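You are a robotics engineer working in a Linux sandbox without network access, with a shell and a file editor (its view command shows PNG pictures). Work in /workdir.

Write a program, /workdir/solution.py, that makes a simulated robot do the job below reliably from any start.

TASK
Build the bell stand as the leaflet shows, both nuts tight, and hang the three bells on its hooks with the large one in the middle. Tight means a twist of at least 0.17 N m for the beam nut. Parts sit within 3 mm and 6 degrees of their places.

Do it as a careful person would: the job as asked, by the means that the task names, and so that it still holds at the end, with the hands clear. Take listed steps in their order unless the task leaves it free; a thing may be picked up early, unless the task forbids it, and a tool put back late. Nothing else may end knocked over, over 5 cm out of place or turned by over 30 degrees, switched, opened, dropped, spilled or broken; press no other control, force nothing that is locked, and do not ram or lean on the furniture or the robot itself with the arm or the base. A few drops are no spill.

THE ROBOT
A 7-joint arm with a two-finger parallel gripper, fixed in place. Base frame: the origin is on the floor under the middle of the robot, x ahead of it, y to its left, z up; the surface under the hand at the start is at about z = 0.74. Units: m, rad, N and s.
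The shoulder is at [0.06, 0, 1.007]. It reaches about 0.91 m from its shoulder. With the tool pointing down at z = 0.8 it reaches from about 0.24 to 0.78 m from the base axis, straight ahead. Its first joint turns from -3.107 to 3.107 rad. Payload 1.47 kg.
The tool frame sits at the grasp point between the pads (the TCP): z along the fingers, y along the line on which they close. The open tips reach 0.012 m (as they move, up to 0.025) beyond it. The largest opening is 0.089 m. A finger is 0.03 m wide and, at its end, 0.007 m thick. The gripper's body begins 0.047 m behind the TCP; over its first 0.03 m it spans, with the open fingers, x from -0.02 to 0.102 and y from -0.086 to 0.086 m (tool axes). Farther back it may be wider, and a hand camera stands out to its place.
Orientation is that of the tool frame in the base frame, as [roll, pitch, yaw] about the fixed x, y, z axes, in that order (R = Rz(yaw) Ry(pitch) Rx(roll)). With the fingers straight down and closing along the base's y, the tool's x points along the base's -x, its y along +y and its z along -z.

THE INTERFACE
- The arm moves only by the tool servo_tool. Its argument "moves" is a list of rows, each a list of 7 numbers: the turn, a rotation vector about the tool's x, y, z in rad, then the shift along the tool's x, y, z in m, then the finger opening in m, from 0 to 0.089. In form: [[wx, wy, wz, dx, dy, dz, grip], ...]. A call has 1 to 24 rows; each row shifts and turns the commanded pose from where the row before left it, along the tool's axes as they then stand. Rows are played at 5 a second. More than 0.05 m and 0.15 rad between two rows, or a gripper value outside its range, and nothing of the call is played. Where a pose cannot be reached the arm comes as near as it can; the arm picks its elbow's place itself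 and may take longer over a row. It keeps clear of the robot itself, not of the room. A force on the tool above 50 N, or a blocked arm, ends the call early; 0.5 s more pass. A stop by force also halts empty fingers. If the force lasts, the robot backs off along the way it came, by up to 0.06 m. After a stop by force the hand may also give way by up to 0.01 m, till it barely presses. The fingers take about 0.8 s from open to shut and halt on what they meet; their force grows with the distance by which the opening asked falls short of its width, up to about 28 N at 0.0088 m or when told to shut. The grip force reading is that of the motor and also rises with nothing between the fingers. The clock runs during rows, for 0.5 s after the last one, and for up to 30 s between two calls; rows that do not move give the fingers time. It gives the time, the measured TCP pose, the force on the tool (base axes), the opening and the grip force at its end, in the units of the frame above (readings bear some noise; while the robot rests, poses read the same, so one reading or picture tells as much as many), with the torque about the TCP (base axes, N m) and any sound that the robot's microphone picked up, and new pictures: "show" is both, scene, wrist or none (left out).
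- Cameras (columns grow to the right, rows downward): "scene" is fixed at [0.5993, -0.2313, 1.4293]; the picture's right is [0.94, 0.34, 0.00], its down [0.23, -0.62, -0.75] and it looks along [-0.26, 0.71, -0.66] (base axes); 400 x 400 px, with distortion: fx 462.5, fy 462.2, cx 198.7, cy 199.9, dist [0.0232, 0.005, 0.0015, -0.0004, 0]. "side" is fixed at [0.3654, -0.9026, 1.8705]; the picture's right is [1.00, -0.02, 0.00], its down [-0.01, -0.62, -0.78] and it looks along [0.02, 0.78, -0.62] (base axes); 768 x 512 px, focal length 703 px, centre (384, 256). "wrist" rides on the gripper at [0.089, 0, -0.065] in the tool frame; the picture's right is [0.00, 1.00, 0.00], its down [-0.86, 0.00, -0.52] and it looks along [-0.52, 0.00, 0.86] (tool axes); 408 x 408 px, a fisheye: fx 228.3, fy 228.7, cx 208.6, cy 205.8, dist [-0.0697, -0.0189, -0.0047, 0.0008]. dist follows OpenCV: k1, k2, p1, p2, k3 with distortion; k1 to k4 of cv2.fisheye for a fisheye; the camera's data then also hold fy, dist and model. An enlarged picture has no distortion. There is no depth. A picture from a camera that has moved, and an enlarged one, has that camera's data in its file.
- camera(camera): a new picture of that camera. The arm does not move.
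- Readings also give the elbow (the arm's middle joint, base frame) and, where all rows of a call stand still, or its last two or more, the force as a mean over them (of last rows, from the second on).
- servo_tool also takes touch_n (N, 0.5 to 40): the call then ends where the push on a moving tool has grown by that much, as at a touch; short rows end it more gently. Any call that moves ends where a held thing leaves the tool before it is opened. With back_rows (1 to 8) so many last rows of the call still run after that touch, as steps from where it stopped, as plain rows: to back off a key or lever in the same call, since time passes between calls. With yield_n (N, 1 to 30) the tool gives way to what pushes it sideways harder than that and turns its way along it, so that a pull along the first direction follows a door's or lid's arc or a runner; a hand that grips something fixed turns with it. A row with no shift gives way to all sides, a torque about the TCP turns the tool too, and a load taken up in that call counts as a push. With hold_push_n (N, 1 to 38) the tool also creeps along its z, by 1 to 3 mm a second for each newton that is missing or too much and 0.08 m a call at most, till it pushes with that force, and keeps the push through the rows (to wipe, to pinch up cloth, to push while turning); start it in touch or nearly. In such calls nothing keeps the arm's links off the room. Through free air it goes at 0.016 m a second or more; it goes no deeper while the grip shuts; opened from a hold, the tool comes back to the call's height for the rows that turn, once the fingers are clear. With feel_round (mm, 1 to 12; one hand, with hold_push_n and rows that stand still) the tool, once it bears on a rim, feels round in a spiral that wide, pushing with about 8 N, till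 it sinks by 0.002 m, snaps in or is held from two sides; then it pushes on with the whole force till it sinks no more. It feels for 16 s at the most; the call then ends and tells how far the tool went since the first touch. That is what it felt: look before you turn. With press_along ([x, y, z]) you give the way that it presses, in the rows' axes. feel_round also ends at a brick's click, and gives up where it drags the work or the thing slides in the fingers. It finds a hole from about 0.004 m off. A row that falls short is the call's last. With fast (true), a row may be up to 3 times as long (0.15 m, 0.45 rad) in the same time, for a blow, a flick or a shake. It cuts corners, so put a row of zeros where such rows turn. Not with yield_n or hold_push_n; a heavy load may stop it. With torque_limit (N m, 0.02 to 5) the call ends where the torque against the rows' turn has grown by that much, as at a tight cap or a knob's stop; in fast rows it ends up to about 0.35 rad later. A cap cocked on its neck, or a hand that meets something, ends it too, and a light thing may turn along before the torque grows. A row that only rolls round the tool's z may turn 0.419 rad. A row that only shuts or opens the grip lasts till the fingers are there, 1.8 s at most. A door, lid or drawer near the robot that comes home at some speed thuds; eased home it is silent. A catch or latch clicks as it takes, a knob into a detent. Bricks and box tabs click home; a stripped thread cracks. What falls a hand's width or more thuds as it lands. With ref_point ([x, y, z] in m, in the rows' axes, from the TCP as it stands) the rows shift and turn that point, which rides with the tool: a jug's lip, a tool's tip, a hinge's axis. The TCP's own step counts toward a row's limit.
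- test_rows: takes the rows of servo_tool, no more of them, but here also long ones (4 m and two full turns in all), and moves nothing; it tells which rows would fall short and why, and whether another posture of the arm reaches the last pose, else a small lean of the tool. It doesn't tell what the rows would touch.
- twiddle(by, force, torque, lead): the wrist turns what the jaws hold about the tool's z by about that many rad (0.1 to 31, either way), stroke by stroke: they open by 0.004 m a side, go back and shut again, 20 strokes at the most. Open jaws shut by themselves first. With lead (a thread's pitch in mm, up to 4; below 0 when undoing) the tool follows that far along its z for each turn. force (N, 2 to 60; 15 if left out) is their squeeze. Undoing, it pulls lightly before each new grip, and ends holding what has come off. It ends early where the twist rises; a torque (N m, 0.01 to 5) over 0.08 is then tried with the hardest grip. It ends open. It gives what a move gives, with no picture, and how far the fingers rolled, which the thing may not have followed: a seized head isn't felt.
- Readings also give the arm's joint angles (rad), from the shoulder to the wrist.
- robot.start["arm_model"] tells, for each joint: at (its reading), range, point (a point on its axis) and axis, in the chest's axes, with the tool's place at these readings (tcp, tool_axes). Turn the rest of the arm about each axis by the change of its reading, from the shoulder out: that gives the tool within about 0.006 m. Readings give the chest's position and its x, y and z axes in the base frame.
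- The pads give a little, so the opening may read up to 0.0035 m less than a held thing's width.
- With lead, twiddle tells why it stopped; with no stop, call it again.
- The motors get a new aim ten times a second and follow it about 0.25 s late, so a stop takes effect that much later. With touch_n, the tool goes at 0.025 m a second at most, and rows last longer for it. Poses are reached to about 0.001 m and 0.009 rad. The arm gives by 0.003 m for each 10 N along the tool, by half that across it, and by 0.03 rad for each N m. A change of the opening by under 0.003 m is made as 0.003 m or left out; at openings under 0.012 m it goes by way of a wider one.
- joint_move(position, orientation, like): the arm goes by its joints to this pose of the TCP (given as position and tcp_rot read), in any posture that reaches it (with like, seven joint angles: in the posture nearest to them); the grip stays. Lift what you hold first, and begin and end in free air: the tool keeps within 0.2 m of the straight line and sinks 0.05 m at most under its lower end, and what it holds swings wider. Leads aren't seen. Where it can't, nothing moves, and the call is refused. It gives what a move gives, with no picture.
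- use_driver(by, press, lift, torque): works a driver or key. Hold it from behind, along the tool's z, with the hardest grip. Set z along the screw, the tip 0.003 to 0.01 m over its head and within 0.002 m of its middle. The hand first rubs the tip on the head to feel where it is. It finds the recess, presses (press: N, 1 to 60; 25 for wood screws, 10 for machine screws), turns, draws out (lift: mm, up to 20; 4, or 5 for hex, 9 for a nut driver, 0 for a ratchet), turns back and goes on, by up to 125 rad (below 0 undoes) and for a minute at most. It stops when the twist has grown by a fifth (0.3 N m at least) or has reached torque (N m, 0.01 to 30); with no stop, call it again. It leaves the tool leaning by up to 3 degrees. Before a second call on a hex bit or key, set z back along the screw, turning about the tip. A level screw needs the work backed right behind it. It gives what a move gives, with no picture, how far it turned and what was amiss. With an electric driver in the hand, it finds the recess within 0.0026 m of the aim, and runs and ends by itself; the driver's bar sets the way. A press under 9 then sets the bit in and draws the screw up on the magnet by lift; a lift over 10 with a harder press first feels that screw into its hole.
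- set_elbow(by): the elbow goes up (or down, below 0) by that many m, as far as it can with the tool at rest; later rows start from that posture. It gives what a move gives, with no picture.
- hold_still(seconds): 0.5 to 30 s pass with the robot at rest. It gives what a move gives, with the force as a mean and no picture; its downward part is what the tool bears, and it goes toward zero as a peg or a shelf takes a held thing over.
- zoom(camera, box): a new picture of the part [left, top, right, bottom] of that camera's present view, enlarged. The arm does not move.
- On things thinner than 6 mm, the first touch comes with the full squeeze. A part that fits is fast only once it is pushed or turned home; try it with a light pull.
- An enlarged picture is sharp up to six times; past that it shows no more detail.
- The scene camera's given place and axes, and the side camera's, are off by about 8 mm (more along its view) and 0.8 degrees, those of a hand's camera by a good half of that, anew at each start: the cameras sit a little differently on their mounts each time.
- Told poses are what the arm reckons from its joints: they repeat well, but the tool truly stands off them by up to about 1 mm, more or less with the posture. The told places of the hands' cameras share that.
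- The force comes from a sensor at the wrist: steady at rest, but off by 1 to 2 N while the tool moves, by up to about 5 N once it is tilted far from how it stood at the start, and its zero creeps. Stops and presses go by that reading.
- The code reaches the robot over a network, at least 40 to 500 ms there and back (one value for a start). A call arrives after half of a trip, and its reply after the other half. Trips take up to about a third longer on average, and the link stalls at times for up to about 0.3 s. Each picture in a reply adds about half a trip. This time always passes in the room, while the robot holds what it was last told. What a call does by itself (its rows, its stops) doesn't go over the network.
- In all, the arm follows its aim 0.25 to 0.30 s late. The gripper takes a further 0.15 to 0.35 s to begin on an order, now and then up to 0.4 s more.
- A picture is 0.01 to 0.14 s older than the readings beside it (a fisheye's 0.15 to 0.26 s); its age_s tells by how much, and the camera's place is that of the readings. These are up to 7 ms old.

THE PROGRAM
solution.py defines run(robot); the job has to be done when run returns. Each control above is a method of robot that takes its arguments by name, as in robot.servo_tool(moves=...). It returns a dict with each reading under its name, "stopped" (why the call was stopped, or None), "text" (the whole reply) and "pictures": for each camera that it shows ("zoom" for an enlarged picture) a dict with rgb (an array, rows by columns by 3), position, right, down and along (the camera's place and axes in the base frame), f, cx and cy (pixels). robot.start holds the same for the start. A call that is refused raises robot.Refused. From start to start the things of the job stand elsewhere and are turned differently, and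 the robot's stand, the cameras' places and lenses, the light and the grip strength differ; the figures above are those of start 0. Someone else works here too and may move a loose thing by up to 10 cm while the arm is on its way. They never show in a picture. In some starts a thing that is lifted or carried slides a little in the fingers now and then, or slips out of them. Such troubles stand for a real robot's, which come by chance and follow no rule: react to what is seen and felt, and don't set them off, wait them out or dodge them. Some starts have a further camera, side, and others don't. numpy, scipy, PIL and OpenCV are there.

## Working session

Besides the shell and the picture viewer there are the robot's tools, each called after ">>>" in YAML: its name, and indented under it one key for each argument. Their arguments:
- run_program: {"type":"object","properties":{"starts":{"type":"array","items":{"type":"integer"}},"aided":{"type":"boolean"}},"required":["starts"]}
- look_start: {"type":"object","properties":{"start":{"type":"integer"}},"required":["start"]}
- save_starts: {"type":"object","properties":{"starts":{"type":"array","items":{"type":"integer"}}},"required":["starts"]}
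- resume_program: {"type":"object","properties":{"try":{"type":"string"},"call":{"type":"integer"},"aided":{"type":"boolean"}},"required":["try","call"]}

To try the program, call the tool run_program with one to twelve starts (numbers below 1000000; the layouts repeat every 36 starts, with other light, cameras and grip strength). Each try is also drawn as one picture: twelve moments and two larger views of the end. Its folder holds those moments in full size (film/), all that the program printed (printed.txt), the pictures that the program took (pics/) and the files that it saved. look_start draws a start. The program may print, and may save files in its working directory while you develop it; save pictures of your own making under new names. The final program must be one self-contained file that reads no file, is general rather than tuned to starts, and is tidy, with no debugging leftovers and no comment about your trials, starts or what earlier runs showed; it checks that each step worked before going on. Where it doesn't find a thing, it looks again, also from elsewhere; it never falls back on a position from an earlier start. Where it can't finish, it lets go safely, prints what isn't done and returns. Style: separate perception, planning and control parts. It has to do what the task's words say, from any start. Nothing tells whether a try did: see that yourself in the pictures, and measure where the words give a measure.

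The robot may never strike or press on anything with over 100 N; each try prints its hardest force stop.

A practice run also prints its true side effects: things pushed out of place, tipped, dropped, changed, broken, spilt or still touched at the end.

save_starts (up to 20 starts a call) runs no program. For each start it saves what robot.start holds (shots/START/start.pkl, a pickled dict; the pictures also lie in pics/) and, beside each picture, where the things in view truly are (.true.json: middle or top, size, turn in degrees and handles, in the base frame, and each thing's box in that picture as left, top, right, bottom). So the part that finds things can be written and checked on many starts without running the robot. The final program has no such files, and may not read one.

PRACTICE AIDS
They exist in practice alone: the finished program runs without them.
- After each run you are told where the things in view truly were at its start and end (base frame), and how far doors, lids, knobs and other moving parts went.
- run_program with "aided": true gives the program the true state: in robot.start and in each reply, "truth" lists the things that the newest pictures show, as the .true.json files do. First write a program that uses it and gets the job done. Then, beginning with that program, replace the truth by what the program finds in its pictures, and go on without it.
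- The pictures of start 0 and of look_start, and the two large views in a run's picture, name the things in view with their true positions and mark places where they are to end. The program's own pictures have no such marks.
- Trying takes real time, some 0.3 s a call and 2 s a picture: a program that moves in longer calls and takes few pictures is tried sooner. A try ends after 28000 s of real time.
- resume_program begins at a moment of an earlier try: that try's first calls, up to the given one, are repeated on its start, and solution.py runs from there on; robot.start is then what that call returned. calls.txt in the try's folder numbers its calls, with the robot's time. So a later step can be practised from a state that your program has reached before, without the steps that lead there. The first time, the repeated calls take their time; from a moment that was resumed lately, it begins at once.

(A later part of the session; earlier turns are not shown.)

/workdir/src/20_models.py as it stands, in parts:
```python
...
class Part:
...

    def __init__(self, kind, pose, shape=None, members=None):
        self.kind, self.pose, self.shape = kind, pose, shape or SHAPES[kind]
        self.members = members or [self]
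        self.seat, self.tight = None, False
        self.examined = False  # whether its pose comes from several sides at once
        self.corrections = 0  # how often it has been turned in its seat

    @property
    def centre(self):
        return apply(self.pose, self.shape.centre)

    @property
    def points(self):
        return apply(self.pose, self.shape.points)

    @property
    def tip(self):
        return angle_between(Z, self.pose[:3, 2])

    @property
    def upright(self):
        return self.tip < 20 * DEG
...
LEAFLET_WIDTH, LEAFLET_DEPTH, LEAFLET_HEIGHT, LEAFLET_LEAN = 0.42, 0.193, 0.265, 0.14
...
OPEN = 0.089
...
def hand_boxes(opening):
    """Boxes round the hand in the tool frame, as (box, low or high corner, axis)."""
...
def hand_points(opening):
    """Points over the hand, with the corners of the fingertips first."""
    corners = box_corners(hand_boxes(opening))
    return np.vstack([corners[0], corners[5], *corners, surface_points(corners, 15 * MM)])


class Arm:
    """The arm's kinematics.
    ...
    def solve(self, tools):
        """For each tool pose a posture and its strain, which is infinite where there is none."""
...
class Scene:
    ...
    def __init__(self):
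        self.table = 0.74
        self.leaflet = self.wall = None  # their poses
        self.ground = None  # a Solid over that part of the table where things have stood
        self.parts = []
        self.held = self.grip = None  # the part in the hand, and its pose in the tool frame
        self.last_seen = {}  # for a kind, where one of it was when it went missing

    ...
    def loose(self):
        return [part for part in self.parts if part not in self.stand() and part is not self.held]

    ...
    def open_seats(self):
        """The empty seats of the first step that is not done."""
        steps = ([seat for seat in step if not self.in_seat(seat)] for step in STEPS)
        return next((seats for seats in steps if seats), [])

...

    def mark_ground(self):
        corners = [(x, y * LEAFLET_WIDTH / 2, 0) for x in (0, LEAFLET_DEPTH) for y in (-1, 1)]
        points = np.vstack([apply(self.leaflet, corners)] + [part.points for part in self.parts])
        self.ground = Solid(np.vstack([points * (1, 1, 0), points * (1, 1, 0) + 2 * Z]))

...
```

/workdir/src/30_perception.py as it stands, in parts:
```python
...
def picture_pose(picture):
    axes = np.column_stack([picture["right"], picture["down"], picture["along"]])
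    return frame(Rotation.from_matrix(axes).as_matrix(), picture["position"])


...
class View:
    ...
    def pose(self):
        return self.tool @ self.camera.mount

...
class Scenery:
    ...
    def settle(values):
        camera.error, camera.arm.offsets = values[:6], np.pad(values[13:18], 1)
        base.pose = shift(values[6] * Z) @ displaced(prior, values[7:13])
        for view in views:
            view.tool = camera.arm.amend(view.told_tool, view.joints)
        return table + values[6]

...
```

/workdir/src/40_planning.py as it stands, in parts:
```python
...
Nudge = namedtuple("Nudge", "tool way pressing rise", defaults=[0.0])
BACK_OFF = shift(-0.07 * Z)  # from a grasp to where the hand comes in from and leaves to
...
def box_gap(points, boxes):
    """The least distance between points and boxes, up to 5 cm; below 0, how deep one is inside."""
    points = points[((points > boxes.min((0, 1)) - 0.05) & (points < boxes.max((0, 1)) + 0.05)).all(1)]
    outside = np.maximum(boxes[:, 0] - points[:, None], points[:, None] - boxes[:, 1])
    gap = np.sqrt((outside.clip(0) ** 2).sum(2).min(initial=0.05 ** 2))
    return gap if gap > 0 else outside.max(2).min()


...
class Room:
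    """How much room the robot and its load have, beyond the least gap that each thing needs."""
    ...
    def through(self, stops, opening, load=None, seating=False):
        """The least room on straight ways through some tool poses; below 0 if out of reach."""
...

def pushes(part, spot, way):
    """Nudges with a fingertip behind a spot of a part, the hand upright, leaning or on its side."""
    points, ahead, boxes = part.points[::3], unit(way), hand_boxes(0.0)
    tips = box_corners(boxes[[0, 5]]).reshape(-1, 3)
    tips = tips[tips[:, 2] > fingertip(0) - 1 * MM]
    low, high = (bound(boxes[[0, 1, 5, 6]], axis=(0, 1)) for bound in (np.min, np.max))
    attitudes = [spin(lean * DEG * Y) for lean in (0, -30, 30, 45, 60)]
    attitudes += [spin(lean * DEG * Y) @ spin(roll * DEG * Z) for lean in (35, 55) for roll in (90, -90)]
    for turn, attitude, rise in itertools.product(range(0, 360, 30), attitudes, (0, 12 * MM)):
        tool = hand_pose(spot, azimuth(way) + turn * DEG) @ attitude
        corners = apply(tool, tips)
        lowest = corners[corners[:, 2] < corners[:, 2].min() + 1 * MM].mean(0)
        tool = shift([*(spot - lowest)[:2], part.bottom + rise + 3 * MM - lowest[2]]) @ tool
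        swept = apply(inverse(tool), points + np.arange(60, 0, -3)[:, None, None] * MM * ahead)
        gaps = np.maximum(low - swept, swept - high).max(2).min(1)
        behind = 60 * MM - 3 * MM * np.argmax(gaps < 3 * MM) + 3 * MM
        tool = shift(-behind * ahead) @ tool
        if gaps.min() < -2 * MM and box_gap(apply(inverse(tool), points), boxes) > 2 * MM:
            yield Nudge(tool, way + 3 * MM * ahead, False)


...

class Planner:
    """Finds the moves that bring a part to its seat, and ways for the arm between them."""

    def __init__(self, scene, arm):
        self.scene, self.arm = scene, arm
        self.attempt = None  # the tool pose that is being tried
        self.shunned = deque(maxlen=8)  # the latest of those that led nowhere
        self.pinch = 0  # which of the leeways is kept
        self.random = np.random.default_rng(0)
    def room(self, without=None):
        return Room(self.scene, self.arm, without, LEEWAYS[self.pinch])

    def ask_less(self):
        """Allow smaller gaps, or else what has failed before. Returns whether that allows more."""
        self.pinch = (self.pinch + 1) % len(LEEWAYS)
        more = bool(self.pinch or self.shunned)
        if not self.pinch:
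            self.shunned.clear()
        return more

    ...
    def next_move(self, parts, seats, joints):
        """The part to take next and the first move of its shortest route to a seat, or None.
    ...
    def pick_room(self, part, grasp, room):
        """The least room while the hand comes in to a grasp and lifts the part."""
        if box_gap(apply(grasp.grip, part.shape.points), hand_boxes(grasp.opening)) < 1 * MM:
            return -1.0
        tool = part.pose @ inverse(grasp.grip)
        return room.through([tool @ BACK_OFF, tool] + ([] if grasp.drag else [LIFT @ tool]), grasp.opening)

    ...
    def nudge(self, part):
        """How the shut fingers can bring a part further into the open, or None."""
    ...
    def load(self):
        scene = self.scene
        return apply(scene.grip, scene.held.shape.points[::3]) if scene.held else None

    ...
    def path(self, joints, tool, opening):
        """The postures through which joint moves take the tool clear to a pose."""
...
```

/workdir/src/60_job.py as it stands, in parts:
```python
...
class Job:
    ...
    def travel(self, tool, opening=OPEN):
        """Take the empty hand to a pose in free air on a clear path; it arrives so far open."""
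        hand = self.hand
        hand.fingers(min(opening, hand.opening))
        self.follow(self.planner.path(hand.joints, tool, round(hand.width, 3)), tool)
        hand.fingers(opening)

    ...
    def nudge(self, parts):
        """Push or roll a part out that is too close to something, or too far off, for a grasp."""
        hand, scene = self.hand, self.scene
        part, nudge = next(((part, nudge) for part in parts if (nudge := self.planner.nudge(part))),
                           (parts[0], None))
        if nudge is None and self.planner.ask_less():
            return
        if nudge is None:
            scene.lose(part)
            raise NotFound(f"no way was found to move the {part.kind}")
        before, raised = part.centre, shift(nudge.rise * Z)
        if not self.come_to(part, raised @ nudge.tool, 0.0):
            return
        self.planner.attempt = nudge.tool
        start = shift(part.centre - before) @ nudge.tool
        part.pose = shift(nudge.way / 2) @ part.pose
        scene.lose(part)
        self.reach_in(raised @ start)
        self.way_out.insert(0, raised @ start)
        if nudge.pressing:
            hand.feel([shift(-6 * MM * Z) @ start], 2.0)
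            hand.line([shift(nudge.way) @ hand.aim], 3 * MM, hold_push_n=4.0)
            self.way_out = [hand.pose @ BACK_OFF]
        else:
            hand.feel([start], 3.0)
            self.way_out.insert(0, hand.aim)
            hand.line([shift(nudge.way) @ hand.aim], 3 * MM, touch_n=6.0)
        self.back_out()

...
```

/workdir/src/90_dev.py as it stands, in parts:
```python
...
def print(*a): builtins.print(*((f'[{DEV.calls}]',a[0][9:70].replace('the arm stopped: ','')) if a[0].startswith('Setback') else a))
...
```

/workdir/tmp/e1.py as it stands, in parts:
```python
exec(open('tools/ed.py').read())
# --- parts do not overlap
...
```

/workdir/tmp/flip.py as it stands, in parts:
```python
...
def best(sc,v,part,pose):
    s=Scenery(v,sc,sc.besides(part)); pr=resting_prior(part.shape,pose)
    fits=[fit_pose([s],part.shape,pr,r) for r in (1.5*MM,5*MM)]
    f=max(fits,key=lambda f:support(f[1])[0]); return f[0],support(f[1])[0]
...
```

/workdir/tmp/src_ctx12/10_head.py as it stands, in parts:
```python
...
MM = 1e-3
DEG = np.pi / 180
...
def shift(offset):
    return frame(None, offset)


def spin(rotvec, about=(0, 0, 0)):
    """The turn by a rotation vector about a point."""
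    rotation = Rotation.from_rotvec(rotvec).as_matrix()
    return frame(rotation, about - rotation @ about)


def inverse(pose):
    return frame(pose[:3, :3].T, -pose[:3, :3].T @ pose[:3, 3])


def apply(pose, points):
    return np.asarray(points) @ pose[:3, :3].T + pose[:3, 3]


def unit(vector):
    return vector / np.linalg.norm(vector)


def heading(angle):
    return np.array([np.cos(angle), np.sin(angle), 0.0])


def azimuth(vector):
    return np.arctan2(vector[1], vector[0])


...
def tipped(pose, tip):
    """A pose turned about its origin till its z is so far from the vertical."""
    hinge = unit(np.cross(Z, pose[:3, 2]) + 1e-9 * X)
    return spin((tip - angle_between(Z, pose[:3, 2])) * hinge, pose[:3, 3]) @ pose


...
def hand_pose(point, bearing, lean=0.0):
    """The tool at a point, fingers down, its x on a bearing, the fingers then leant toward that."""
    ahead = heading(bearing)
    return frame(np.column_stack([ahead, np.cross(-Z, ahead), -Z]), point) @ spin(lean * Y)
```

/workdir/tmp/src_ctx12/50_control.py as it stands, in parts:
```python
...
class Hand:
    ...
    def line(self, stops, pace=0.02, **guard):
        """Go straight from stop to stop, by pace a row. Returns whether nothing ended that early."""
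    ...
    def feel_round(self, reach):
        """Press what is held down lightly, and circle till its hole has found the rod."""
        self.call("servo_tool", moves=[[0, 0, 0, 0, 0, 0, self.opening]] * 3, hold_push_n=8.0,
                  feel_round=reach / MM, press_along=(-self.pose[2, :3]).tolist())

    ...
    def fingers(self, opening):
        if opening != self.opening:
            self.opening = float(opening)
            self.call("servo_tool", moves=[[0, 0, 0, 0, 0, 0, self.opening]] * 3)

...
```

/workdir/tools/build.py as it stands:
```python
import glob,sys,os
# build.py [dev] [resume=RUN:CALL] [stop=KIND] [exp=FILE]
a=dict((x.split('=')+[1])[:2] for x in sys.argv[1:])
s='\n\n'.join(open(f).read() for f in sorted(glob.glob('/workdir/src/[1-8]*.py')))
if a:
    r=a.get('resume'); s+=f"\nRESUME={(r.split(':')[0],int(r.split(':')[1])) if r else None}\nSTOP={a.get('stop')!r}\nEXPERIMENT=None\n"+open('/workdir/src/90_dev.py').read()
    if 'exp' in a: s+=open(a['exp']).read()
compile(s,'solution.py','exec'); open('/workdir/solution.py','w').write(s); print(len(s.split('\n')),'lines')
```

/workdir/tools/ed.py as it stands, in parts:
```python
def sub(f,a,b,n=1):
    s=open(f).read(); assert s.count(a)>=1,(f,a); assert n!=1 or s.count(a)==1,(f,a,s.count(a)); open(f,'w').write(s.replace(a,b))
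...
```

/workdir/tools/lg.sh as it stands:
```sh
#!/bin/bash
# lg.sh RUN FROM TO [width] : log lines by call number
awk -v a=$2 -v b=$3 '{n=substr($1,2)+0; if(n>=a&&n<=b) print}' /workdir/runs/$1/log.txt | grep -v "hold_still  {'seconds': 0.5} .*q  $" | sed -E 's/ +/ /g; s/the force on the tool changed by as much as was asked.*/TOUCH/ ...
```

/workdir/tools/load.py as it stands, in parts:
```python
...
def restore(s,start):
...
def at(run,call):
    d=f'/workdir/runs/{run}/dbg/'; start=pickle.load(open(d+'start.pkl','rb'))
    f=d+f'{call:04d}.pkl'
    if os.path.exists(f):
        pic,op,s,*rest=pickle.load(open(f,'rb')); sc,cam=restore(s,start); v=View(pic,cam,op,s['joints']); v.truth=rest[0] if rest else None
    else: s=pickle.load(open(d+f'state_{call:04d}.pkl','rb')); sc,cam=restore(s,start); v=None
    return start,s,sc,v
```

```bash
cd /workdir; export OPENBLAS_NUM_THREADS=1; cat tools/ed.py; cat > tmp/e2.py <<'E'
exec(open('tools/ed.py').read())
s=open(P).read()
a=s.index('def pushes(part, spot, way):'); b=s.index('class Planner:')
new='''def shut_tips_at(point, tool):
    """Shift a tool so that the lowest edge of its shut fingers is at a point."""
    corners = apply(tool, hand_points(0.0)[:16])
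    return shift(point - corners[corners[:, 2] < corners[:, 2].min() + 1 * MM].mean(0)) @ tool


def pushes(part, spot, way):
    """Nudges with a fingertip behind a spot of a part, the hand upright, leaning or on its side."""
    points, ahead, boxes = part.points[::3], unit(way), hand_boxes(0.0)
    low, high = (bound(boxes[[0, 1, 5, 6]], axis=(0, 1)) for bound in (np.min, np.max))
    attitudes = [spin(lean * DEG * Y) for lean in (0, -30, 30, 45, 60)]
    attitudes += [spin(lean * DEG * Y) @ spin(roll * DEG * Z) for lean in (35, 55) for roll in (90, -90)]
    for turn, attitude, rise in itertools.product(range(0, 360, 30), attitudes, (0, 12 * MM)):
        tool = hand_pose(spot, azimuth(way) + turn * DEG) @ attitude
        tool = shut_tips_at([*spot[:2], part.bottom + rise + 3 * MM], tool)
        swept = apply(inverse(tool), points + np.arange(60, 0, -3)[:, None, None] * MM * ahead)
        gaps = np.maximum(low - swept, swept - high).max(2).min(1)
        behind = 60 * MM - 3 * MM * np.argmax(gaps < 3 * MM) + 3 * MM
        tool = shift(-behind * ahead) @ tool
        if gaps.min() < -2 * MM and box_gap(apply(inverse(tool), points), boxes) > 2 * MM:
            yield Nudge(tool, way + 3 * MM * ahead, False)


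def rolls(part, way):
    """Nudges that roll a lying part under the fingertips, which it crosses at half their speed.

    Far out the hand leans, and rolls it under a fingertip's long edge.
    """
    distance, axis, points = np.linalg.norm(way), unit(part.pose[:3, 2] * (1, 1, 0) + 1e-9), part.points
    if part.upright or distance > 0.021 or abs(axis @ way) > 0.1 * distance:
        return
    attitudes = [spin(skew * DEG * Z) @ spin(lean * DEG * X)
                 for skew in (0, -14, 14, -21, 21, -28, 28) for lean in (-62, -40, 40, 62)]
    for along in np.array([0, -0.3, 0.3]) * part.shape.radius:
        spot = points.mean(0) + along * axis
        spot[2] = points[np.abs((points - spot) @ axis) < 7 * MM, 2].max() + 3 * MM
        for turn, attitude in itertools.product((0, np.pi), [np.eye(4)] + attitudes * (along == 0)):
            tool = hand_pose(spot, azimuth(way) + turn) @ attitude
            yield Nudge(shut_tips_at(spot - (distance - 11 * MM) * unit(way), tool), 2 * way, True)


'''
open(P,'w').write(s[:a]+new+s[b:])
sub(M,'''        points = np.vstack([apply(self.leaflet, corners)] + [part.points for part in self.parts])
''','''        points = np.vstack([corners] + [apply(inverse(self.leaflet), part.points) for part in self.parts])
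        points = apply(self.leaflet, np.vstack([points, points * Y + LEAFLET_DEPTH * X]))
''')
sub(M,'''    def mark_ground(self):
''','''    def mark_ground(self):
        """The table is under all the things, and reaches from each as far back as the leaflet."""
''')
sub(M,'''self.ground = None  # a Solid over that part of the table where things have stood''','''self.ground = None  # a Solid over what is known to be table''')
sub(J,'''            hand.line([shift(nudge.way) @ hand.aim], 3 * MM, hold_push_n=4.0)
            self.way_out = [hand.pose @ BACK_OFF]
''','''            hand.line([shift(nudge.way) @ hand.aim], 3 * MM, hold_push_n=4.0, press_along=hand.down)
            self.way_out = [shift(5 * MM * Z) @ hand.pose @ offset for offset in (np.eye(4), BACK_OFF)]
''')
sub(C,'''                  feel_round=reach / MM, press_along=(-self.pose[2, :3]).tolist())''','''                  feel_round=reach / MM, press_along=self.down)''')
sub(C,'''    @property
    def joints(self):''','''    @property
    def down(self):
        """The way down, in the tool's axes."""
        return (-self.pose[2, :3]).tolist()

    @property
    def joints(self):''')
E
python3 tmp/e2.py
cat > tmp/t26.py <<'E'
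exec(open('/workdir/tools/load.py').read())
d='/workdir/runs/042_start34/dbg/'; start=pickle.load(open(d+'start.pkl','rb'))
def chain(sc,arm,p,joints):
    out=[]
    for k in range(6):
        pl=Planner(sc,arm)
        while True:
            t=time.time(); m=pl.next_move([p],sc.open_seats(),joints)
            if m:
                mv=m[1]; tool=p.pose@inverse(mv.grasp.grip); q=arm.solve([tool])[0][0]
                try: path=len(pl.path(joints,tool@BACK_OFF,mv.grasp.opening))
                except NoWay: path='NOPATH'
                out.append(f"p{pl.pinch} GRASP drag={mv.grasp.drag} w {mv.grasp.width*1e3:.0f} lean {np.degrees(np.arccos(-tool[2,2])):.0f} az {np.degrees(azimuth(tool[:3,2])):.0f} room {pl.pick_room(p,mv.grasp,pl.room(p))*1e3:.1f} q4 {q[3]:.2f} path {path}"); return out
            n=pl.nudge(p)
            if n:
                tool=n.tool; q=arm.solve([tool])[0][0]
                try: path=len(pl.path(joints,shift(n.rise*Z)@tool@BACK_OFF,0.0))
                except NoWay: path='NOPATH'
                out.append(f'p{pl.pinch} {"roll" if n.pressing else "push"} {(n.way[:2]*1e3).round()} lean {np.degrees(np.arccos(-tool[2,2])):.0f} az {np.degrees(azimuth(tool[:3,2])):.0f} room {pl.room(p).through([tool@BACK_OFF,tool],0.0)*1e3:.0f} q4 {q[3]:.2f} path {path} {time.time()-t:.0f}s')
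                p.pose=shift(n.way/2 if n.pressing else n.way*.9)@p.pose; break
            if not pl.ask_less(): return out+['NONE']
    return out
if __name__=='__main__':
  for tip,dx,dy,dyaw in [(123,0,0,0),(93,0,0,0),(93,.003,-.003,0),(93,.003,.003,0),(93,-.003,.003,5),(93,.005,-.005,-5),(93,.01,-.01,0),(93,0,0,45),(93,0,0,90),(93,0,0,180),(93,.01,.01,0)]:
    s=pickle.load(open(d+f'state_0000.pkl','rb')); s=pickle.load(open(d+f'state_0060.pkl','rb')); sc0,cam=restore(s,start); sc0.mark_ground()
    s=pickle.load(open(d+f'state_0212.pkl','rb')); sc,cam=restore(s,start); arm=cam.arm; sc.ground=sc0.ground
    nut=[p for p in sc.loose() if p.kind=='nut' and p.centre[1]>.8][0]
    nut.pose=spin(dyaw*DEG*Z)@tipped(nut.pose,tip*DEG); nut.pose=shift(np.array([.273+dx,.821+dy,0])-nut.centre*(1,1,0)+(sc.table-nut.bottom)*Z)@nut.pose
    print(tip,dx,dy,dyaw,*chain(sc,arm,nut,s['joints']),sep='\n    ',flush=True) if 0 else print(tip,dx,dy,dyaw,'\n    '+'\n    '.join(chain(sc,arm,nut,s['joints'])),flush=True)
E
timeout 560 python3 tmp/t26.py
```

```text
def sub(f,a,b,n=1):
    s=open(f).read(); assert s.count(a)>=1,(f,a); assert n!=1 or s.count(a)==1,(f,a,s.count(a)); open(f,'w').write(s.replace(a,b))
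H='src/10_head.py'; M='src/20_models.py'; J='src/60_job.py'; P='src/40_planning.py'; E='src/30_perception.py'; C='src/50_control.py'; D='src/90_dev.py'Traceback (most recent call last):
  File "/workdir/tmp/t26.py", line 29, in <module>
    print(tip,dx,dy,dyaw,*chain(sc,arm,nut,s['joints']),sep='\n    ',flush=True) if 0 else print(tip,dx,dy,dyaw,'\n    '+'\n    '.join(chain(sc,arm,nut,s['joints'])),flush=True)
                                                                                                                                       ~~~~~^^^^^^^^^^^^^^^^^^^^^^^^
  File "/workdir/tmp/t26.py", line 14, in chain
    n=pl.nudge(p)
  File "/workdir/src/40_planning.py", line 524, in nudge
    nudges = [*pushes(part, spot, way), *rolls(part, way)]
             ^^^^^^^^^^^^^^^^^^^^^^^^^^^^^^^^^^^^^^^^^^^^^
  File "/workdir/src/40_planning.py", line 275, in rolls
    for turn, attitude in itertools.product((0, np.pi), [np.eye(4)] + attitudes * (along == 0)):
                                                                      ~~~~~~~~~~^~~~~~~~~~~~~~
TypeError: can't multiply sequence by non-int of type 'numpy.bool'
```

```bash
cd /workdir; export OPENBLAS_NUM_THREADS=1; cat > tmp/e3.py <<'E'
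exec(open('tools/ed.py').read())
sub(P,'''    attitudes = [spin(skew * DEG * Z) @ spin(lean * DEG * X)
                 for skew in (0, -14, 14, -21, 21, -28, 28) for lean in (-62, -40, 40, 62)]
    for along in np.array([0, -0.3, 0.3]) * part.shape.radius:
        spot = points.mean(0) + along * axis
        spot[2] = points[np.abs((points - spot) @ axis) < 7 * MM, 2].max() + 3 * MM
        for turn, attitude in itertools.product((0, np.pi), [np.eye(4)] + attitudes * (along == 0)):
            tool = hand_pose(spot, azimuth(way) + turn) @ attitude
            yield Nudge(shut_tips_at(spot - (distance - 11 * MM) * unit(way), tool), 2 * way, True)
''','''    manners = [*itertools.product((0, -0.3, 0.3), [0], [0]),
               *itertools.product([0], range(-28, 29, 7), (-62, -40, 40, 62))]
    for (along, skew, lean), turn in itertools.product(manners, (0, 180)):
        spot = points.mean(0) + along * part.shape.radius * axis - (distance - 11 * MM) * unit(way)
        spot[2] = points[np.abs((points - spot) @ axis) < 7 * MM, 2].max() + 3 * MM
        tool = hand_pose(spot, azimuth(way) + (turn + skew) * DEG) @ spin(lean * DEG * X)
        yield Nudge(shut_tips_at(spot, tool), 2 * way, True)
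''')
sub(P,'''    distance, axis, points = np.linalg.norm(way), unit(part.pose[:3, 2] * (1, 1, 0) + 1e-9), part.points
''','''    distance, axis, points = np.linalg.norm(way), heading(azimuth(part.pose[:3, 2])), part.points
''')
E
python3 tmp/e3.py; timeout 560 python3 tmp/t26.py
```

```text
123 0 0 0 
    p0 roll [-35.  20.] lean 62 az 40 room 0 q4 0.93 path 2 3s
    p0 GRASP drag=False w 25 lean 68 az 45 room 0.1 q4 0.88 path 3
93 0 0 0 
    p0 roll [-17.  10.] lean 62 az 40 room 6 q4 0.89 path 2 3s
    p0 roll [-17.  10.] lean 62 az 40 room 14 q4 0.85 path 2 3s
    p1 GRASP drag=False w 27 lean 63 az 40 room 9.6 q4 0.71 path 2
93 0.003 -0.003 0 
    p0 roll [-17.  10.] lean 62 az 40 room 4 q4 0.92 path 2 3s
    p0 roll [-35.  20.] lean 62 az 40 room 4 q4 0.92 path 2 3s
    p1 GRASP drag=False w 27 lean 58 az 40 room 11.4 q4 0.64 path 2
93 0.003 0.003 0 
    p0 roll [-17.  10.] lean 62 az 40 room 4 q4 0.86 path 2 3s
    p0 roll [-17.  10.] lean 62 az 40 room 11 q4 0.82 path 2 3s
    p1 GRASP drag=False w 27 lean 63 az 40 room 7.1 q4 0.66 path 2
93 -0.003 0.003 5 
    p0 roll [-36.  17.] lean 62 az 38 room 6 q4 0.86 path 2 3s
    p1 GRASP drag=False w 27 lean 63 az 40 room 13.0 q4 0.70 path 2
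93 0.005 -0.005 -5 
    p0 roll [-17.  11.] lean 62 az 35 room 10 q4 0.83 path 2 4s
    p0 roll [-17.  11.] lean 62 az 42 room 4 q4 0.92 path 2 4s
    p0 roll [-17.  11.] lean 62 az 42 room 11 q4 0.88 path 2 4s
    p1 GRASP drag=False w 27 lean 63 az 40 room 12.6 q4 0.68 path 2
93 0.01 -0.01 0 
    p0 roll [-35.  20.] lean 62 az 33 room 0 q4 0.87 path 2 3s
    p0 roll [-17.  10.] lean 62 az 40 room 13 q4 0.91 path 2 3s
    p1 GRASP drag=False w 27 lean 63 az 36 room 12.5 q4 0.66 path 2
93 0 0 45 
    NONE
93 0 0 90 
    NONE
93 0 0 180 
    p0 roll [-17.  10.] lean 62 az 40 room 2 q4 0.77 path 2 3s
    NONE
93 0.01 0.01 0 
    NONE
```

```bash
cd /workdir; python3 tools/build.py dev; cat tools/hunt2.py
```

```text
2884 lines
# re-run logged EXAMINE calls offline: hunt2.py RUNGLOB [radius filter] 
exec(open('/workdir/tools/load.py').read())
import re
NAMES={'bell stand base':'base','hook beam':'beam','brass pillar':'pillar','beam nut':'nut'}
def cases(pattern):
    for d in sorted(glob.glob('/workdir/runs/'+pattern)):
        run=os.path.basename(d); pk=sorted(int(os.path.basename(f)[:4]) for f in glob.glob(d+'/dbg/0*.pkl')+glob.glob(d+'/dbg/1*.pkl')); last=None
        for l in open(d+'/log.txt'):
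            m=re.match(r'\[(\d+) \d+s\] EXAMINE (.*?) (0\.\d+) (\d) ',l)
            if m and int(m[4])>1 and m[2]!='base':
                c=int(m[1]); yield run,c,m[2],float(m[3]),[k for k in pk if k<=c][-int(m[4]):]
if __name__=='__main__':
  seen=set(); only=sys.argv[2:] 
  for run,c,kind,radius,calls in cases(sys.argv[1]):
    if only and str(c) not in only: continue
    views=[at(run,k)[3] for k in calls]; sc=at(run,calls[-1])[2]
    ts=[t for v in views for t in (v.truth or []) if NAMES.get(t['name'],t['name'])==kind]
    ts=[t for t in ts if not any(p.kind==kind and np.linalg.norm(p.centre-t['centre'])<.008 for p in sc.parts)]
    if not ts: continue
    t=ts[-1]; key=(run,radius,tuple(np.round(np.array(t['centre'])*200).astype(int)))
    if key in seen: continue
    seen.add(key)
    place=np.array(t['centre'])+radius*np.array([.3,-.3,0]); eyes=Eyes.__new__(Eyes); eyes.scene=sc
    part=Part(kind,shift(place)); t0=time.process_time(); r=eyes.examine(views,part,place,radius)
    err=np.linalg.norm(part.centre-t['centre'])*1e3; ok=err<4 and abs(part.tip/DEG-t['tilt'])<8
    print(run,c,kind,radius,len(views),f"{r:.2f} err {err:.1f} tip {part.tip/DEG:.0f}/{t['tilt']} rel {(apply(inverse(sc.first('base').pose),t['centre'])*1e3).round()} {time.process_time()-t0:.1f}s",'' if ok else 'WRONG',flush=True)
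```

>>> run_program:
  starts: [70]
  aided: true

```text
start 70: the program ran to its end; ended at 801 s after 312 calls; force stops 0; side effects: none; picture: runs/044_start70/film.png
truly, at the start (base frame, m): bell stand base middle [0.293, 0.53, 0.813], turned -47.0 degrees; hook beam middle [0.038, 0.736, 0.762], turned -33.0 degrees; brass pillar middle [0.129, 0.484, 0.792], turned -54.0 degrees; brass pillar middle [0.057, 0.573, 0.792], turned -110.0 degrees; small bell middle [0.44, 0.399, 0.77], turned 145.0 degrees; large bell middle [0.335, 0.343, 0.775], turned -7.0 degrees; small bell middle [0.238, 0.418, 0.77], turned -83.0 degrees; beam nut middle [-0.01, 0.637, 0.752], turned -30.0 degrees; beam nut middle [0.273, 0.821, 0.752], turned 62.0 degrees
truly, at the end (base frame, m): bell stand base middle [0.293, 0.53, 0.813], turned -47.0 degrees; hook beam middle [0.281, 0.518, 0.89], turned -47.0 degrees; brass pillar middle [0.358, 0.46, 0.816], turned -175.0 degrees; brass pillar middle [0.228, 0.599, 0.816], turned -97.0 degrees; small bell middle [0.44, 0.399, 0.77], turned 145.0 degrees; large bell middle [0.335, 0.343, 0.775], turned -7.0 degrees; small bell middle [0.238, 0.418, 0.77], turned -83.0 degrees; beam nut middle [0.358, 0.46, 0.894], turned 7.0 degrees; beam nut middle [0.265, 0.838, 0.751], turned 126.0 degrees
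nudge ([-18.0, 10.0, 0.0], True)
[275] ex nut 0.9 [238, -189, 10] 124
nudge ([-18.0, 9.0, 0.0], True)
[298] ex nut 0.94 [245, -190, 10] 123
nudge None
nudge None
nudge None
nudge None
nudge None
nudge None
[298] no way was found to move the nut.
[310] ex nut 0.92 [245, -190, 10] 123
nudge None
nudge None
nudge None
nudge None
nudge None
nudge None
[310] no way was found to move the nut.
Not done: the second nut, the large bell, the first small bell, the second small bell.
```

```bash
cd /workdir; tools/lg.sh 044_start70 225 312 230 | grep -v "joint_move" | head -70; ls runs/044_start70/dbg | tail -32
```

```text
[225 387s] fit nut held [ 0.97 100.6 ] moved [ 0.1 -0.1 -0.1] [-0. -0. -0.1] [0.3578,0.461,0.9252] yaw -136.8 tilt 0.4 ERR [0.8,-0.0,0.2] true yaw 43.0 tilt 0
[226 391s] servo_tool 5 [0.3576,0.4611,0.9173] F [0.5,-0.3,-1.0] T [0.06,0.06,0.01] w 0.025 28.1 q 
[227 392s] short 12.5
[228 393s] servo_tool 4 {'touch_n': 5.0} [0.3583,0.4605,0.9105] F [1.3,-0.5,-0.1] T [0.11,0.14,-0.01] w 0.025 27.2 q stopped in row 3: TOUCH
[229 395s] short 5.4
[230 397s] servo_tool 5 [0.3586,0.4606,0.9104] F [2.2,-2.4,-0.1] T [0.05,0.09,0.03] w 0.025 27.8 q 
[231 398s] servo_tool 6 {'touch_n': 3.0} [0.3586,0.4606,0.9104] F [1.4,-0.7,-0.6] T [0.03,0.09,-0.01] w 0.025 28.3 q stopped in row 4: TOUCH
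[232 400s] servo_tool 3 [0.3576,0.4614,0.9103] F [0.88,-0.32,-0.56] T [0.02,0.07,0.01] w 0.0386 0.1 q 
[233 404s] servo_tool 14 {'touch_n': 12.0} [0.3578,0.461,0.9802] F [0.5,-0.5,-0.6] T [0.08,0.06,0.0] w 0.0386 0.0 q 
[235 405s] fit nut [ 0.93 134.7 ] moved [-0.1 -0.9 -0.6] [-0. 0.1 0. ] [0.3583,0.4599,0.9005] yaw -137.0 tilt 0.2 ERR [0.3,-0.1,0.5] true yaw 10.0 tilt 0
[235 405s] STEP ['second nut']
[238 409s] fit nut [ 0.93 193.9 ] moved [-0. 0.2 0.1] [ 0.1 -0.1 -0. ] [0.3582,0.4601,0.9006] yaw -137.0 tilt 0.0 ERR [0.2,0.1,0.6] true yaw 10.0 tilt 0
[240 412s] servo_tool 2 [0.3583,0.4598,0.9587] F [0.4,-0.5,-0.5] T [0.07,0.05,0.0] w 0.0386 0.1 q 
[241 415s] servo_tool 10 {'touch_n': 4.0} [0.3588,0.4601,0.9119] F [0.8,-0.3,-0.4] T [0.05,0.11,0.0] w 0.0386 0.0 q 
[242 476s] twiddle {'by': 30.0,'torque': 0.08,'lead': 1.0} [0.3584,0.4602,0.9085] F [0.28,-0.26,-0.23] T [0.05,0.04,0.0] w 0.0378 0.1 q fingers rolled: 16.406 | strokes: 6
[243 538s] twiddle {'by': 30.0,'torque': 0.08,'lead': 1.0} [0.3586,0.4597,0.9059] F [0.51,-0.57,-0.48] T [0.07,0.06,0.0] w 0.0374 0.0 q fingers rolled: 15.708 | strokes: 6
[244 573s] twiddle {'by': 20.0507557123314,'torque': 0.08,'lead': 1.0} [0.3587,0.4602,0.9051] F [0.62,-0.6,-0.57] T [0.08,0.06,0.0] w 0.0378 0.1 q [0.67,0.35,0.37,1.8,-0.14,1.03,0.55] fingers rolled: 4.957 | strokes: 4 | stopped: 
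[245 574s] servo_tool 1 {'touch_n': 4.0} [0.3587,0.4602,0.9075] F [0.9,-0.5,-0.5] T [0.07,0.11,0.0] w 0.0378 0.1 q [0.67,0.34,0.37,1.8,-0.13,1.04,0.55] 
[246 626s] twiddle {'by': 10.0,'torque': 0.35,'force': 60.0} [0.3588,0.4587,0.9084] F [0.0,0.02,-0.62] T [0.09,0.08,0.0] w 0.0378 0.0 q fingers rolled: 10.001 | strokes: 6
[247 639s] twiddle {'by': 0.8,'torque': 0.21,'force': 60.0} [0.359,0.4598,0.9085] F [0.4,-0.64,-0.14] T [0.1,0.06,0.01] w 0.0378 0.0 q fingers rolled: 0.017 | strokes: 2 | stopped: the twist at the wrist rose to the torque asked f
[248 641s] servo_tool 3 [0.359,0.4598,0.9085] F [0.3,-0.65,-0.15] T [0.11,0.02,0.0] w 0.0378 0.1 q 
[249 644s] servo_tool 14 {'touch_n': 12.0} [0.3588,0.4598,0.9789] F [0.1,-0.4,-0.4] T [0.06,0.01,-0.01] w 0.0378 0.0 q 
[251 646s] fit nut [ 0.86 230.5 ] [0.86,0.86,0.86,0.85,0.85] moved [-0.3 -0.2 -1.5] [ 0.1 -0. 0. ] [0.3579,0.4599,0.8946] yaw -137.0 tilt 0.1 ERR [-0.1,-0.1,0.6] true yaw 7.0 tilt 0
[251 646s] STEP ['second nut']
[251 646s] PLAN none 0 0.2s
[251 646s] NUDGE (array([0.258,0.805,0.785]),array([-0.018,0.01 ,0. ]),True) 2.6s
[252 651s] servo_tool 3 [0.3589,0.4597,0.9787] F [0.29,-0.49,-0.33] T [0.09,0.04,-0.01] w 0.0 22.4 q 
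[256 657s] scan gone [] missing [] 0.1s
[257 657s] fit nut [ 0.99 302. ] moved [-0.2 -0.5 0.4] [-0.2 0.1 0.2] [0.2745,0.8214,0.7522] yaw 61.8 tilt 92.4 ERR [1.5,0.4,0.2] true yaw 62.0 tilt 93
[258 659s] servo_tool 2 [0.2274,0.7791,0.8326] F [-0.9,-0.8,-0.6] T [0.1,-0.16,0.0] w 0.0 22.2 q 
[259 662s] servo_tool 10 {'touch_n': 4.0} [0.2576,0.8048,0.8104] F [-0.6,-0.2,-0.8] T [0.07,-0.16,-0.03] w 0.0 22.1 q 
[260 665s] servo_tool 7 {'touch_n': 2.0} [0.2576,0.8046,0.7818] F [-0.9,-0.8,0.0] T [0.09,-0.16,-0.02] w 0.0 22.6 q stopped in row 7: TOUCH
[261 667s] servo_tool 7 {'hold_push_n': 4.0,'press_along': [-0.0021691179973659333,-0.8842391624996818,0.4670293335851345]} [0.2393,0.8155,0.7817] F [-1.0,-0.1,3.6] T [0.13,-0.28,-0.03] w 0.0 22.0 q 
[262 671s] servo_tool 16 {'touch_n': 12.0} [0.1929,0.7743,0.8155] F [-0.7,-0.6,-0.5] T [0.07,-0.12,-0.01] w 0.0 22.2 q 
[262 671s] STEP ['second nut']
[264 676s] servo_tool 3 [0.2076,0.7258,0.9113] F [-0.34,-0.13,0.12] T [0.0,-0.07,-0.02] w 0.0889 0.0 q 
[269 680s] EXAMINE nut 0.13 2 0.98 [0.2702,0.8341,0.7499] yaw 62.4 tilt 122.7 ERR [1.2,1.1,-1.1] true yaw 124.0 tilt 123 rel [ 238. -190. 10.] 2.6s
[275 690s] EXAMINE nut 0.02 2 0.9 [0.2696,0.8333,0.7498] yaw 61.7 tilt 123.6 ERR [0.6,0.3,-1.2] true yaw 124.0 tilt 123 rel [ 238. -189. 10.] 1.9s
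[275 690s] STEP ['second nut']
[275 690s] PLAN none 0 0.2s
[275 690s] NUDGE (array([0.253,0.818,0.787]),array([-0.018,0.009,0. ]),True) 2.5s
[276 698s] servo_tool 3 [0.2138,0.7364,0.9097] F [-0.68,-0.32,0.06] T [0.02,-0.1,-0.04] w 0.0 21.9 q 
[279 702s] scan gone [] missing [] 0.1s
[280 702s] fit nut [ 0.95 328. ] moved [0.4 0.3 0.4] [ 0.6 -0.3 0. ] [0.27,0.8337,0.7504] yaw 61.7 tilt 122.9 ERR [1.0,0.7,-0.6] true yaw 124.0 tilt 123
[281 704s] servo_tool 2 [0.2236,0.7914,0.8356] F [-0.8,-0.7,-0.6] T [0.08,-0.15,0.0] w 0.0 21.7 q 
[282 707s] servo_tool 10 {'touch_n': 4.0} [0.2533,0.8178,0.8151] F [-0.7,-0.4,-0.5] T [0.07,-0.14,-0.02] w 0.0 21.2 q 
[283 709s] servo_tool 7 {'touch_n': 2.0} [0.2532,0.8178,0.784] F [-0.8,-0.4,0.3] T [0.08,-0.15,-0.02] w 0.0 21.0 q stopped in row 7: TOUCH
[284 712s] servo_tool 7 {'hold_push_n': 4.0,'press_along': [0.0038015653041235525,-0.8828623038645914,0.46961654625464805]} [0.2357,0.8285,0.7835] F [-1.3,-1.2,3.9] T [0.08,-0.24,-0.03] w 0.0 21.1 q 
[285 716s] servo_tool 17 {'touch_n': 12.0} [0.188,0.7871,0.8167] F [-0.9,-0.4,-0.3] T [0.05,-0.13,-0.04] w 0.0 21.7 q 
[285 716s] STEP ['second nut']
[287 720s] servo_tool 3 [0.2034,0.7382,0.9107] F [-0.45,-0.33,0.05] T [0.04,-0.09,-0.01] w 0.0889 0.0 q 
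[292 726s] EXAMINE nut 0.13 2 0.97 [0.2658,0.8387,0.7499] yaw 35.9 tilt 123.2 ERR [0.8,0.7,-1.1] true yaw 126.0 tilt 123 rel [ 245. -190. 10.] 2.5s
[298 736s] EXAMINE nut 0.02 2 0.94 [0.2659,0.8389,0.7499] yaw 35.9 tilt 122.9 ERR [0.9,0.9,-1.1] true yaw 126.0 tilt 123 rel [ 245. -190. 10.] 1.7s
[298 736s] STEP ['second nut']
[298 736s] PLAN none 0 0.1s
[298 736s] NUDGE None 2.8s
[298 736s] STEP ['second nut']
[298 736s] PLAN none 1 0.7s
[298 736s] NUDGE None 2.8s
[298 736s] STEP ['second nut']
[298 736s] PLAN none 2 0.7s
[298 736s] NUDGE None 2.8s
[298 736s] STEP ['second nut']
[298 736s] PLAN none 0 0.1s
[298 736s] NUDGE None 2.6s
[298 736s] STEP ['second nut']
[298 736s] PLAN none 1 0.6s
[298 736s] NUDGE None 2.6s
[298 736s] STEP ['second nut']
[298 736s] PLAN none 2 0.7s
0298_ex0nut.jpg
0298_ex1nut.jpg
0301.pkl
0304.pkl
0304_ex0nut.jpg
0304_ex1nut.jpg
0307.pkl
0310.pkl
0310_ex0nut.jpg
0310_ex1nut.jpg
start.pkl
state_0000.pkl
state_0060.pkl
state_0068.pkl
state_0093.pkl
state_0100.pkl
state_0119.pkl
state_0126.pkl
state_0142.pkl
state_0150.pkl
state_0169.pkl
state_0177.pkl
state_0201.pkl
state_0209.pkl
state_0235.pkl
state_0251.pkl
state_0262.pkl
state_0275.pkl
state_0285.pkl
state_0298.pkl
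state_0310.pkl
state_0312.pkl
```

```bash
cd /workdir; ls exp; cat tools/build.py; head -30 exp/drops.py; python3 - <<'E'
import pickle,numpy as np
s=pickle.load(open('runs/044_start70/dbg/start.pkl','rb'))
for k,p in s['pictures'].items(): print(k,{a:(np.round(b,3).tolist() if a not in('rgb','model') else '') for a,b in p.items() if a!='rgb' and not isinstance(b,str)})
print(s['arm_model']['range'])
E
```

```text
drops.py
elbow.py
giveup.py
square.py
tight.py
tight2.py
import glob,sys,os
# build.py [dev] [resume=RUN:CALL] [stop=KIND] [exp=FILE]
a=dict((x.split('=')+[1])[:2] for x in sys.argv[1:])
s='\n\n'.join(open(f).read() for f in sorted(glob.glob('/workdir/src/[1-8]*.py')))
if a:
    r=a.get('resume'); s+=f"\nRESUME={(r.split(':')[0],int(r.split(':')[1])) if r else None}\nSTOP={a.get('stop')!r}\nEXPERIMENT=None\n"+open('/workdir/src/90_dev.py').read()
    if 'exp' in a: s+=open(a['exp']).read()
compile(s,'solution.py','exec'); open('/workdir/solution.py','w').write(s); print(len(s.split('\n')),'lines')
# practice: open the fingers on purpose somewhere on the high part of a carry, to exercise the recovery
DROP_P=0.6; DROP_KINDS=('pillar','beam','nut','small bell','large bell'); SKIP_TIGHT=True; DROP_MAX=1; DROP_SEED=0
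def EXPERIMENT(job):
    rng=np.random.default_rng(int(abs(job.hand.pose[:3,3]).sum()*1e4)+DROP_SEED); sc=job.scene; hand=job.hand; done={}
    if SKIP_TIGHT:
        @patch(Job,'tighten')
        def _(g,self,nut): nut.tight=True
    @patch(Job,'travel')
    def _(g,self,tool,*a):
        p=sc.held
        if p and self.move.seat and p.kind in DROP_KINDS and done.get(p.kind,0)<DROP_MAX and rng.random()<DROP_P and (w:=self.planner.low_way(hand.aim,tool,round(hand.width,3))):
            w=list(straight_way([hand.aim]+w,0.02,0.12))[1:]+[tool]; hs=[Part(p.kind,x@sc.grip).points[:,2].min()-sc.table for x in w]
            high=[k for k,h in enumerate(hs) if h>.05]
            if not high: return g(self,tool,*a)
            k=max(rng.choice(high)-2,1); done[p.kind]=done.get(p.kind,0)+1
            hand.go(w[:k]); hand.opening=min(hand.width+.025,OPEN); hand.line(w[k:k+3]); hand.call('hold_still',seconds=3.0); hand.fingers(0.0)
            if not hand.empty: return g(self,tool,*a)
            raise Trouble(f"DROP {p.kind} {(apply(inverse(sc.first('base').pose),Part(p.kind,hand.pose@sc.grip).centre)*1e3).round().astype(int).tolist()}")
        return g(self,tool,*a)
    Job.run(job)
scene {'position': [0.24, 0.026, 1.557], 'right': [0.999, -0.048, 0.0], 'down': [-0.04, -0.832, -0.553], 'along': [0.027, 0.552, -0.834], 'f': 510.9, 'cx': 198.7, 'cy': 199.9, 'fy': 510.7, 'dist': [0.023, 0.005, 0.002, -0.0, 0.0], 'age_s': 0.051}
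wrist {'position': [-0.03, 0.478, 1.118], 'right': [0.004, 1.0, 0.002], 'down': [0.856, -0.004, 0.517], 'along': [0.517, -0.0, -0.856], 'f': 228.3, 'cx': 208.6, 'cy': 205.8, 'fy': 228.7, 'dist': [-0.07, -0.019, -0.005, 0.001], 'age_s': 0.229}
side {'position': [-0.131, 0.983, 1.557], 'right': [-0.86, -0.51, 0.0], 'down': [-0.414, 0.698, -0.584], 'along': [0.298, -0.503, -0.812], 'f': 535.3, 'cx': 384.0, 'cy': 256.0, 'age_s': 0.052}
[[-3.05433, 3.05433], [-2.02458, 2.05949], [-3.05433, 3.05433], [-0.05236, 3.15905], [-3.05433, 3.05433], [-1.65806, 3.10669], [-3.05433, 3.05433]]
```

```bash
cd /workdir; export OPENBLAS_NUM_THREADS=1; cat > exp/knuckle.py <<'E'
def EXPERIMENT(job):
    hand=job.hand; cam=hand.robot.start['pictures']['scene']; out=[]
    for lean in (110,100,90,80):
        tool=hand_pose(np.array([0.24,0.56,1.17]),88*DEG,lean*DEG)
        if job.arm.solve([tool])[1][0]<np.inf: break
    job.travel(tool)
    for w in (0.089,0.06,0.039,0.031,0.02,0.0):
        hand.fingers(w); hand.settle()
        P=picture_pose(cam); pts=apply(inverse(P)@hand.pose,[(0,y,z) for y in (-.1,.1) for z in (-.17,.04)]); uv=pts[:,:2]/pts[:,2:]*cam['f']+(cam['cx'],cam['cy'])
        box=[int(v) for v in (*uv.min(0).clip(0,399),*uv.max(0).clip(0,399))]
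        out.append((hand.robot.zoom(camera='scene',box=box)['pictures']['zoom'],hand.pose,hand.width))
    pickle.dump(out,open('knuckle.pkl','wb')); print('ok',lean)
E
python3 tools/build.py dev resume=044_start70:60 exp=exp/knuckle.py; python3 - <<'E'
exec(open('/workdir/tools/load.py').read())
start,s,sc,v=at('044_start70',60); arm=Arm(start); cam=start['pictures']['scene']
for lean in (110,100,90,80):
    tool=hand_pose(np.array([0.24,0.56,1.17]),88*DEG,lean*DEG); q,st=arm.solve([tool]); 
    pts=apply(inverse(picture_pose(cam))@tool,[(0,y,z) for y in (-.1,.1) for z in (-.17,.04)]); print(lean,q,st,(pts[:,:2]/pts[:,2:]*cam['f']+200).round().tolist())
E
```

```text
2896 lines
110 [[ 1.1286 -0.1079  0.      2.3478  2.7077  1.0876 -2.7831]] [inf] [[90.0, 143.0], [97.0, -19.0], [267.0, 141.0], [260.0, -21.0]]
100 [[ 1.1501 -0.1686  0.      2.2825  2.6029  0.8075 -2.6795]] [inf] [[85.0, 131.0], [98.0, -15.0], [271.0, 129.0], [259.0, -17.0]]
90 [[ 1.1893 -0.1906  0.      2.1948  2.4313  0.5481 -2.5085]] [inf] [[79.0, 114.0], [99.0, -11.0], [274.0, 112.0], [258.0, -12.0]]
80 [[ 1.2464 -0.1866  0.      2.1179  2.116   0.3351 -2.1934]] [2.0975] [[73.0, 91.0], [99.0, -5.0], [278.0, 89.0], [258.0, -7.0]]
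```

```bash
cd /workdir; export OPENBLAS_NUM_THREADS=1; python3 - <<'E'
exec(open('/workdir/tools/load.py').read())
start,s,sc,v=at('044_start70',60); arm=Arm(start); room=Room(sc,arm); rng=np.random.default_rng(0)
for name in ('scene','side'):
  cam=start['pictures'][name]; P=picture_pose(cam); size=np.array(cam['rgb'].shape[1::-1]); best=[]
  args=[(np.array([rng.uniform(-.1,.6),rng.uniform(.2,.8),rng.uniform(.95,1.25)]),rng.uniform(0,150)*DEG,rng.uniform(40,125)*DEG,rng.uniform(-40,40)*DEG) for _ in range(20000)]
  tools=np.array([hand_pose(*a[:3])@spin(a[3]*Z) for a in args]); q,st=arm.solve(tools)
  for a,t,qq,x in zip(args,tools,q,st):
    if x>3: continue
    pts=apply(inverse(P)@t,[(0,y,z) for y in (-.1,.1) for z in (-.13,.03)]); uv=pts[:,:2]/pts[:,2:]*cam['f']+size/2
    if (uv<0).any() or (uv>size).any(): continue
    best.append((abs(t[:3,0]@unit(apply(t,-.05*Z)-P[:3,3])),a,t,qq,pts[:,2].mean()))
  best.sort(key=lambda b:-b[0])
  for b in best[:4]: print(name,round(b[0],3),b[1][0].round(3),np.degrees(b[1][1:]).round(),b[3].round(2),round(b[4],2),room.along(b[2][None],b[3][None],OPEN))
E
```

```text
scene 0.999 [0.274 0.347 1.145] [115. 116. -18.] [ 0.36 -0.13  0.    2.59  1.81  1.97 -2.71] 0.52 0.03
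scene 0.999 [0.184 0.352 1.13 ] [150. 108. -28.] [ 0.52  0.05  0.    2.33  1.41  2.16 -2.83] 0.53 0.03
scene 0.995 [0.215 0.309 1.095] [141. 111. -17.] [ 0.34  0.09  0.    2.42  1.34  2.19 -2.79] 0.54 0.03
scene 0.992 [0.263 0.289 1.228] [10. 95. 31.] [ 1.29 -0.85  0.27  2.65 -1.53  1.28  2.39] 0.42 0.03
side 1.0 [0.012 0.514 1.104] [ 74.  43. -23.] [ 1.23 -0.36  0.46  2.29 -0.27  0.5   0.21] 0.63 0.03
side 1.0 [0.086 0.516 1.07 ] [137.  42.  16.] [ 1.29 -0.14  0.    2.08  0.79  0.98 -1.2 ] 0.68 0.03
side 1.0 [-0.08   0.75   1.114] [119.  56.   8.] [ 1.49  0.47  0.31  1.46  0.55  0.35 -0.67] 0.49 0.03
side 1.0 [0.198 0.572 0.954] [113.  47. -11.] [ 1.23  0.14  0.    2.12  1.23  0.56 -1.92] 0.79 0.03
```

```bash
cd /workdir; export OPENBLAS_NUM_THREADS=1; cat > exp/knuckle.py <<'E'
def EXPERIMENT(job):
    hand=job.hand; cam=hand.robot.start['pictures']['side']; out=[]
    tool=hand_pose(np.array([-0.08,0.75,1.114]),119*DEG,56*DEG)@spin(8*DEG*Z)
    job.travel(tool)
    for w in (0.089,0.06,0.039,0.031,0.02,0.0):
        hand.fingers(w); hand.settle()
        P=picture_pose(cam); pts=apply(inverse(P)@hand.pose,[(0,y,z) for y in (-.11,.11) for z in (-.17,.05)]); uv=pts[:,:2]/pts[:,2:]*cam['f']+(cam['cx'],cam['cy'])
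        box=[int(v) for v in (*uv.min(0).clip(0,511),*uv.max(0).clip(0,(767,511)))]
        out.append((hand.robot.zoom(camera='side',box=box)['pictures']['zoom'],hand.pose,hand.width))
    pickle.dump(out,open('knuckle.pkl','wb')); print('ok')
E
python3 tools/build.py dev resume=044_start70:60 exp=exp/knuckle.py
```

```text
2894 lines
```

>>> resume_program:
  try: "044_start70"
  call: 60
  aided: true

```text
start 70: the program ran to its end; ended at 124 s after 19 calls; force stops 0; side effects: none; picture: runs/045_start70/film.png
truly, at the start (base frame, m): bell stand base middle [0.293, 0.53, 0.813], turned -47.0 degrees; hook beam middle [0.038, 0.736, 0.762], turned -33.0 degrees; brass pillar middle [0.129, 0.484, 0.792], turned -54.0 degrees; brass pillar middle [0.057, 0.573, 0.792], turned -110.0 degrees; small bell middle [0.44, 0.399, 0.77], turned 145.0 degrees; large bell middle [0.335, 0.343, 0.775], turned -7.0 degrees; small bell middle [0.238, 0.418, 0.77], turned -83.0 degrees; beam nut middle [-0.01, 0.637, 0.752], turned -30.0 degrees; beam nut middle [0.273, 0.821, 0.752], turned 62.0 degrees
truly, at the end (base frame, m): bell stand base middle [0.293, 0.53, 0.813], turned -47.0 degrees; hook beam middle [0.038, 0.736, 0.762], turned -33.0 degrees; brass pillar middle [0.129, 0.484, 0.792], turned -54.0 degrees; brass pillar middle [0.057, 0.573, 0.792], turned -110.0 degrees; small bell middle [0.44, 0.399, 0.77], turned 145.0 degrees; large bell middle [0.335, 0.343, 0.775], turned -7.0 degrees; small bell middle [0.238, 0.418, 0.77], turned -83.0 degrees; beam nut middle [-0.01, 0.637, 0.752], turned -30.0 degrees; beam nut middle [0.273, 0.821, 0.752], turned 62.0 degrees
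ok
```

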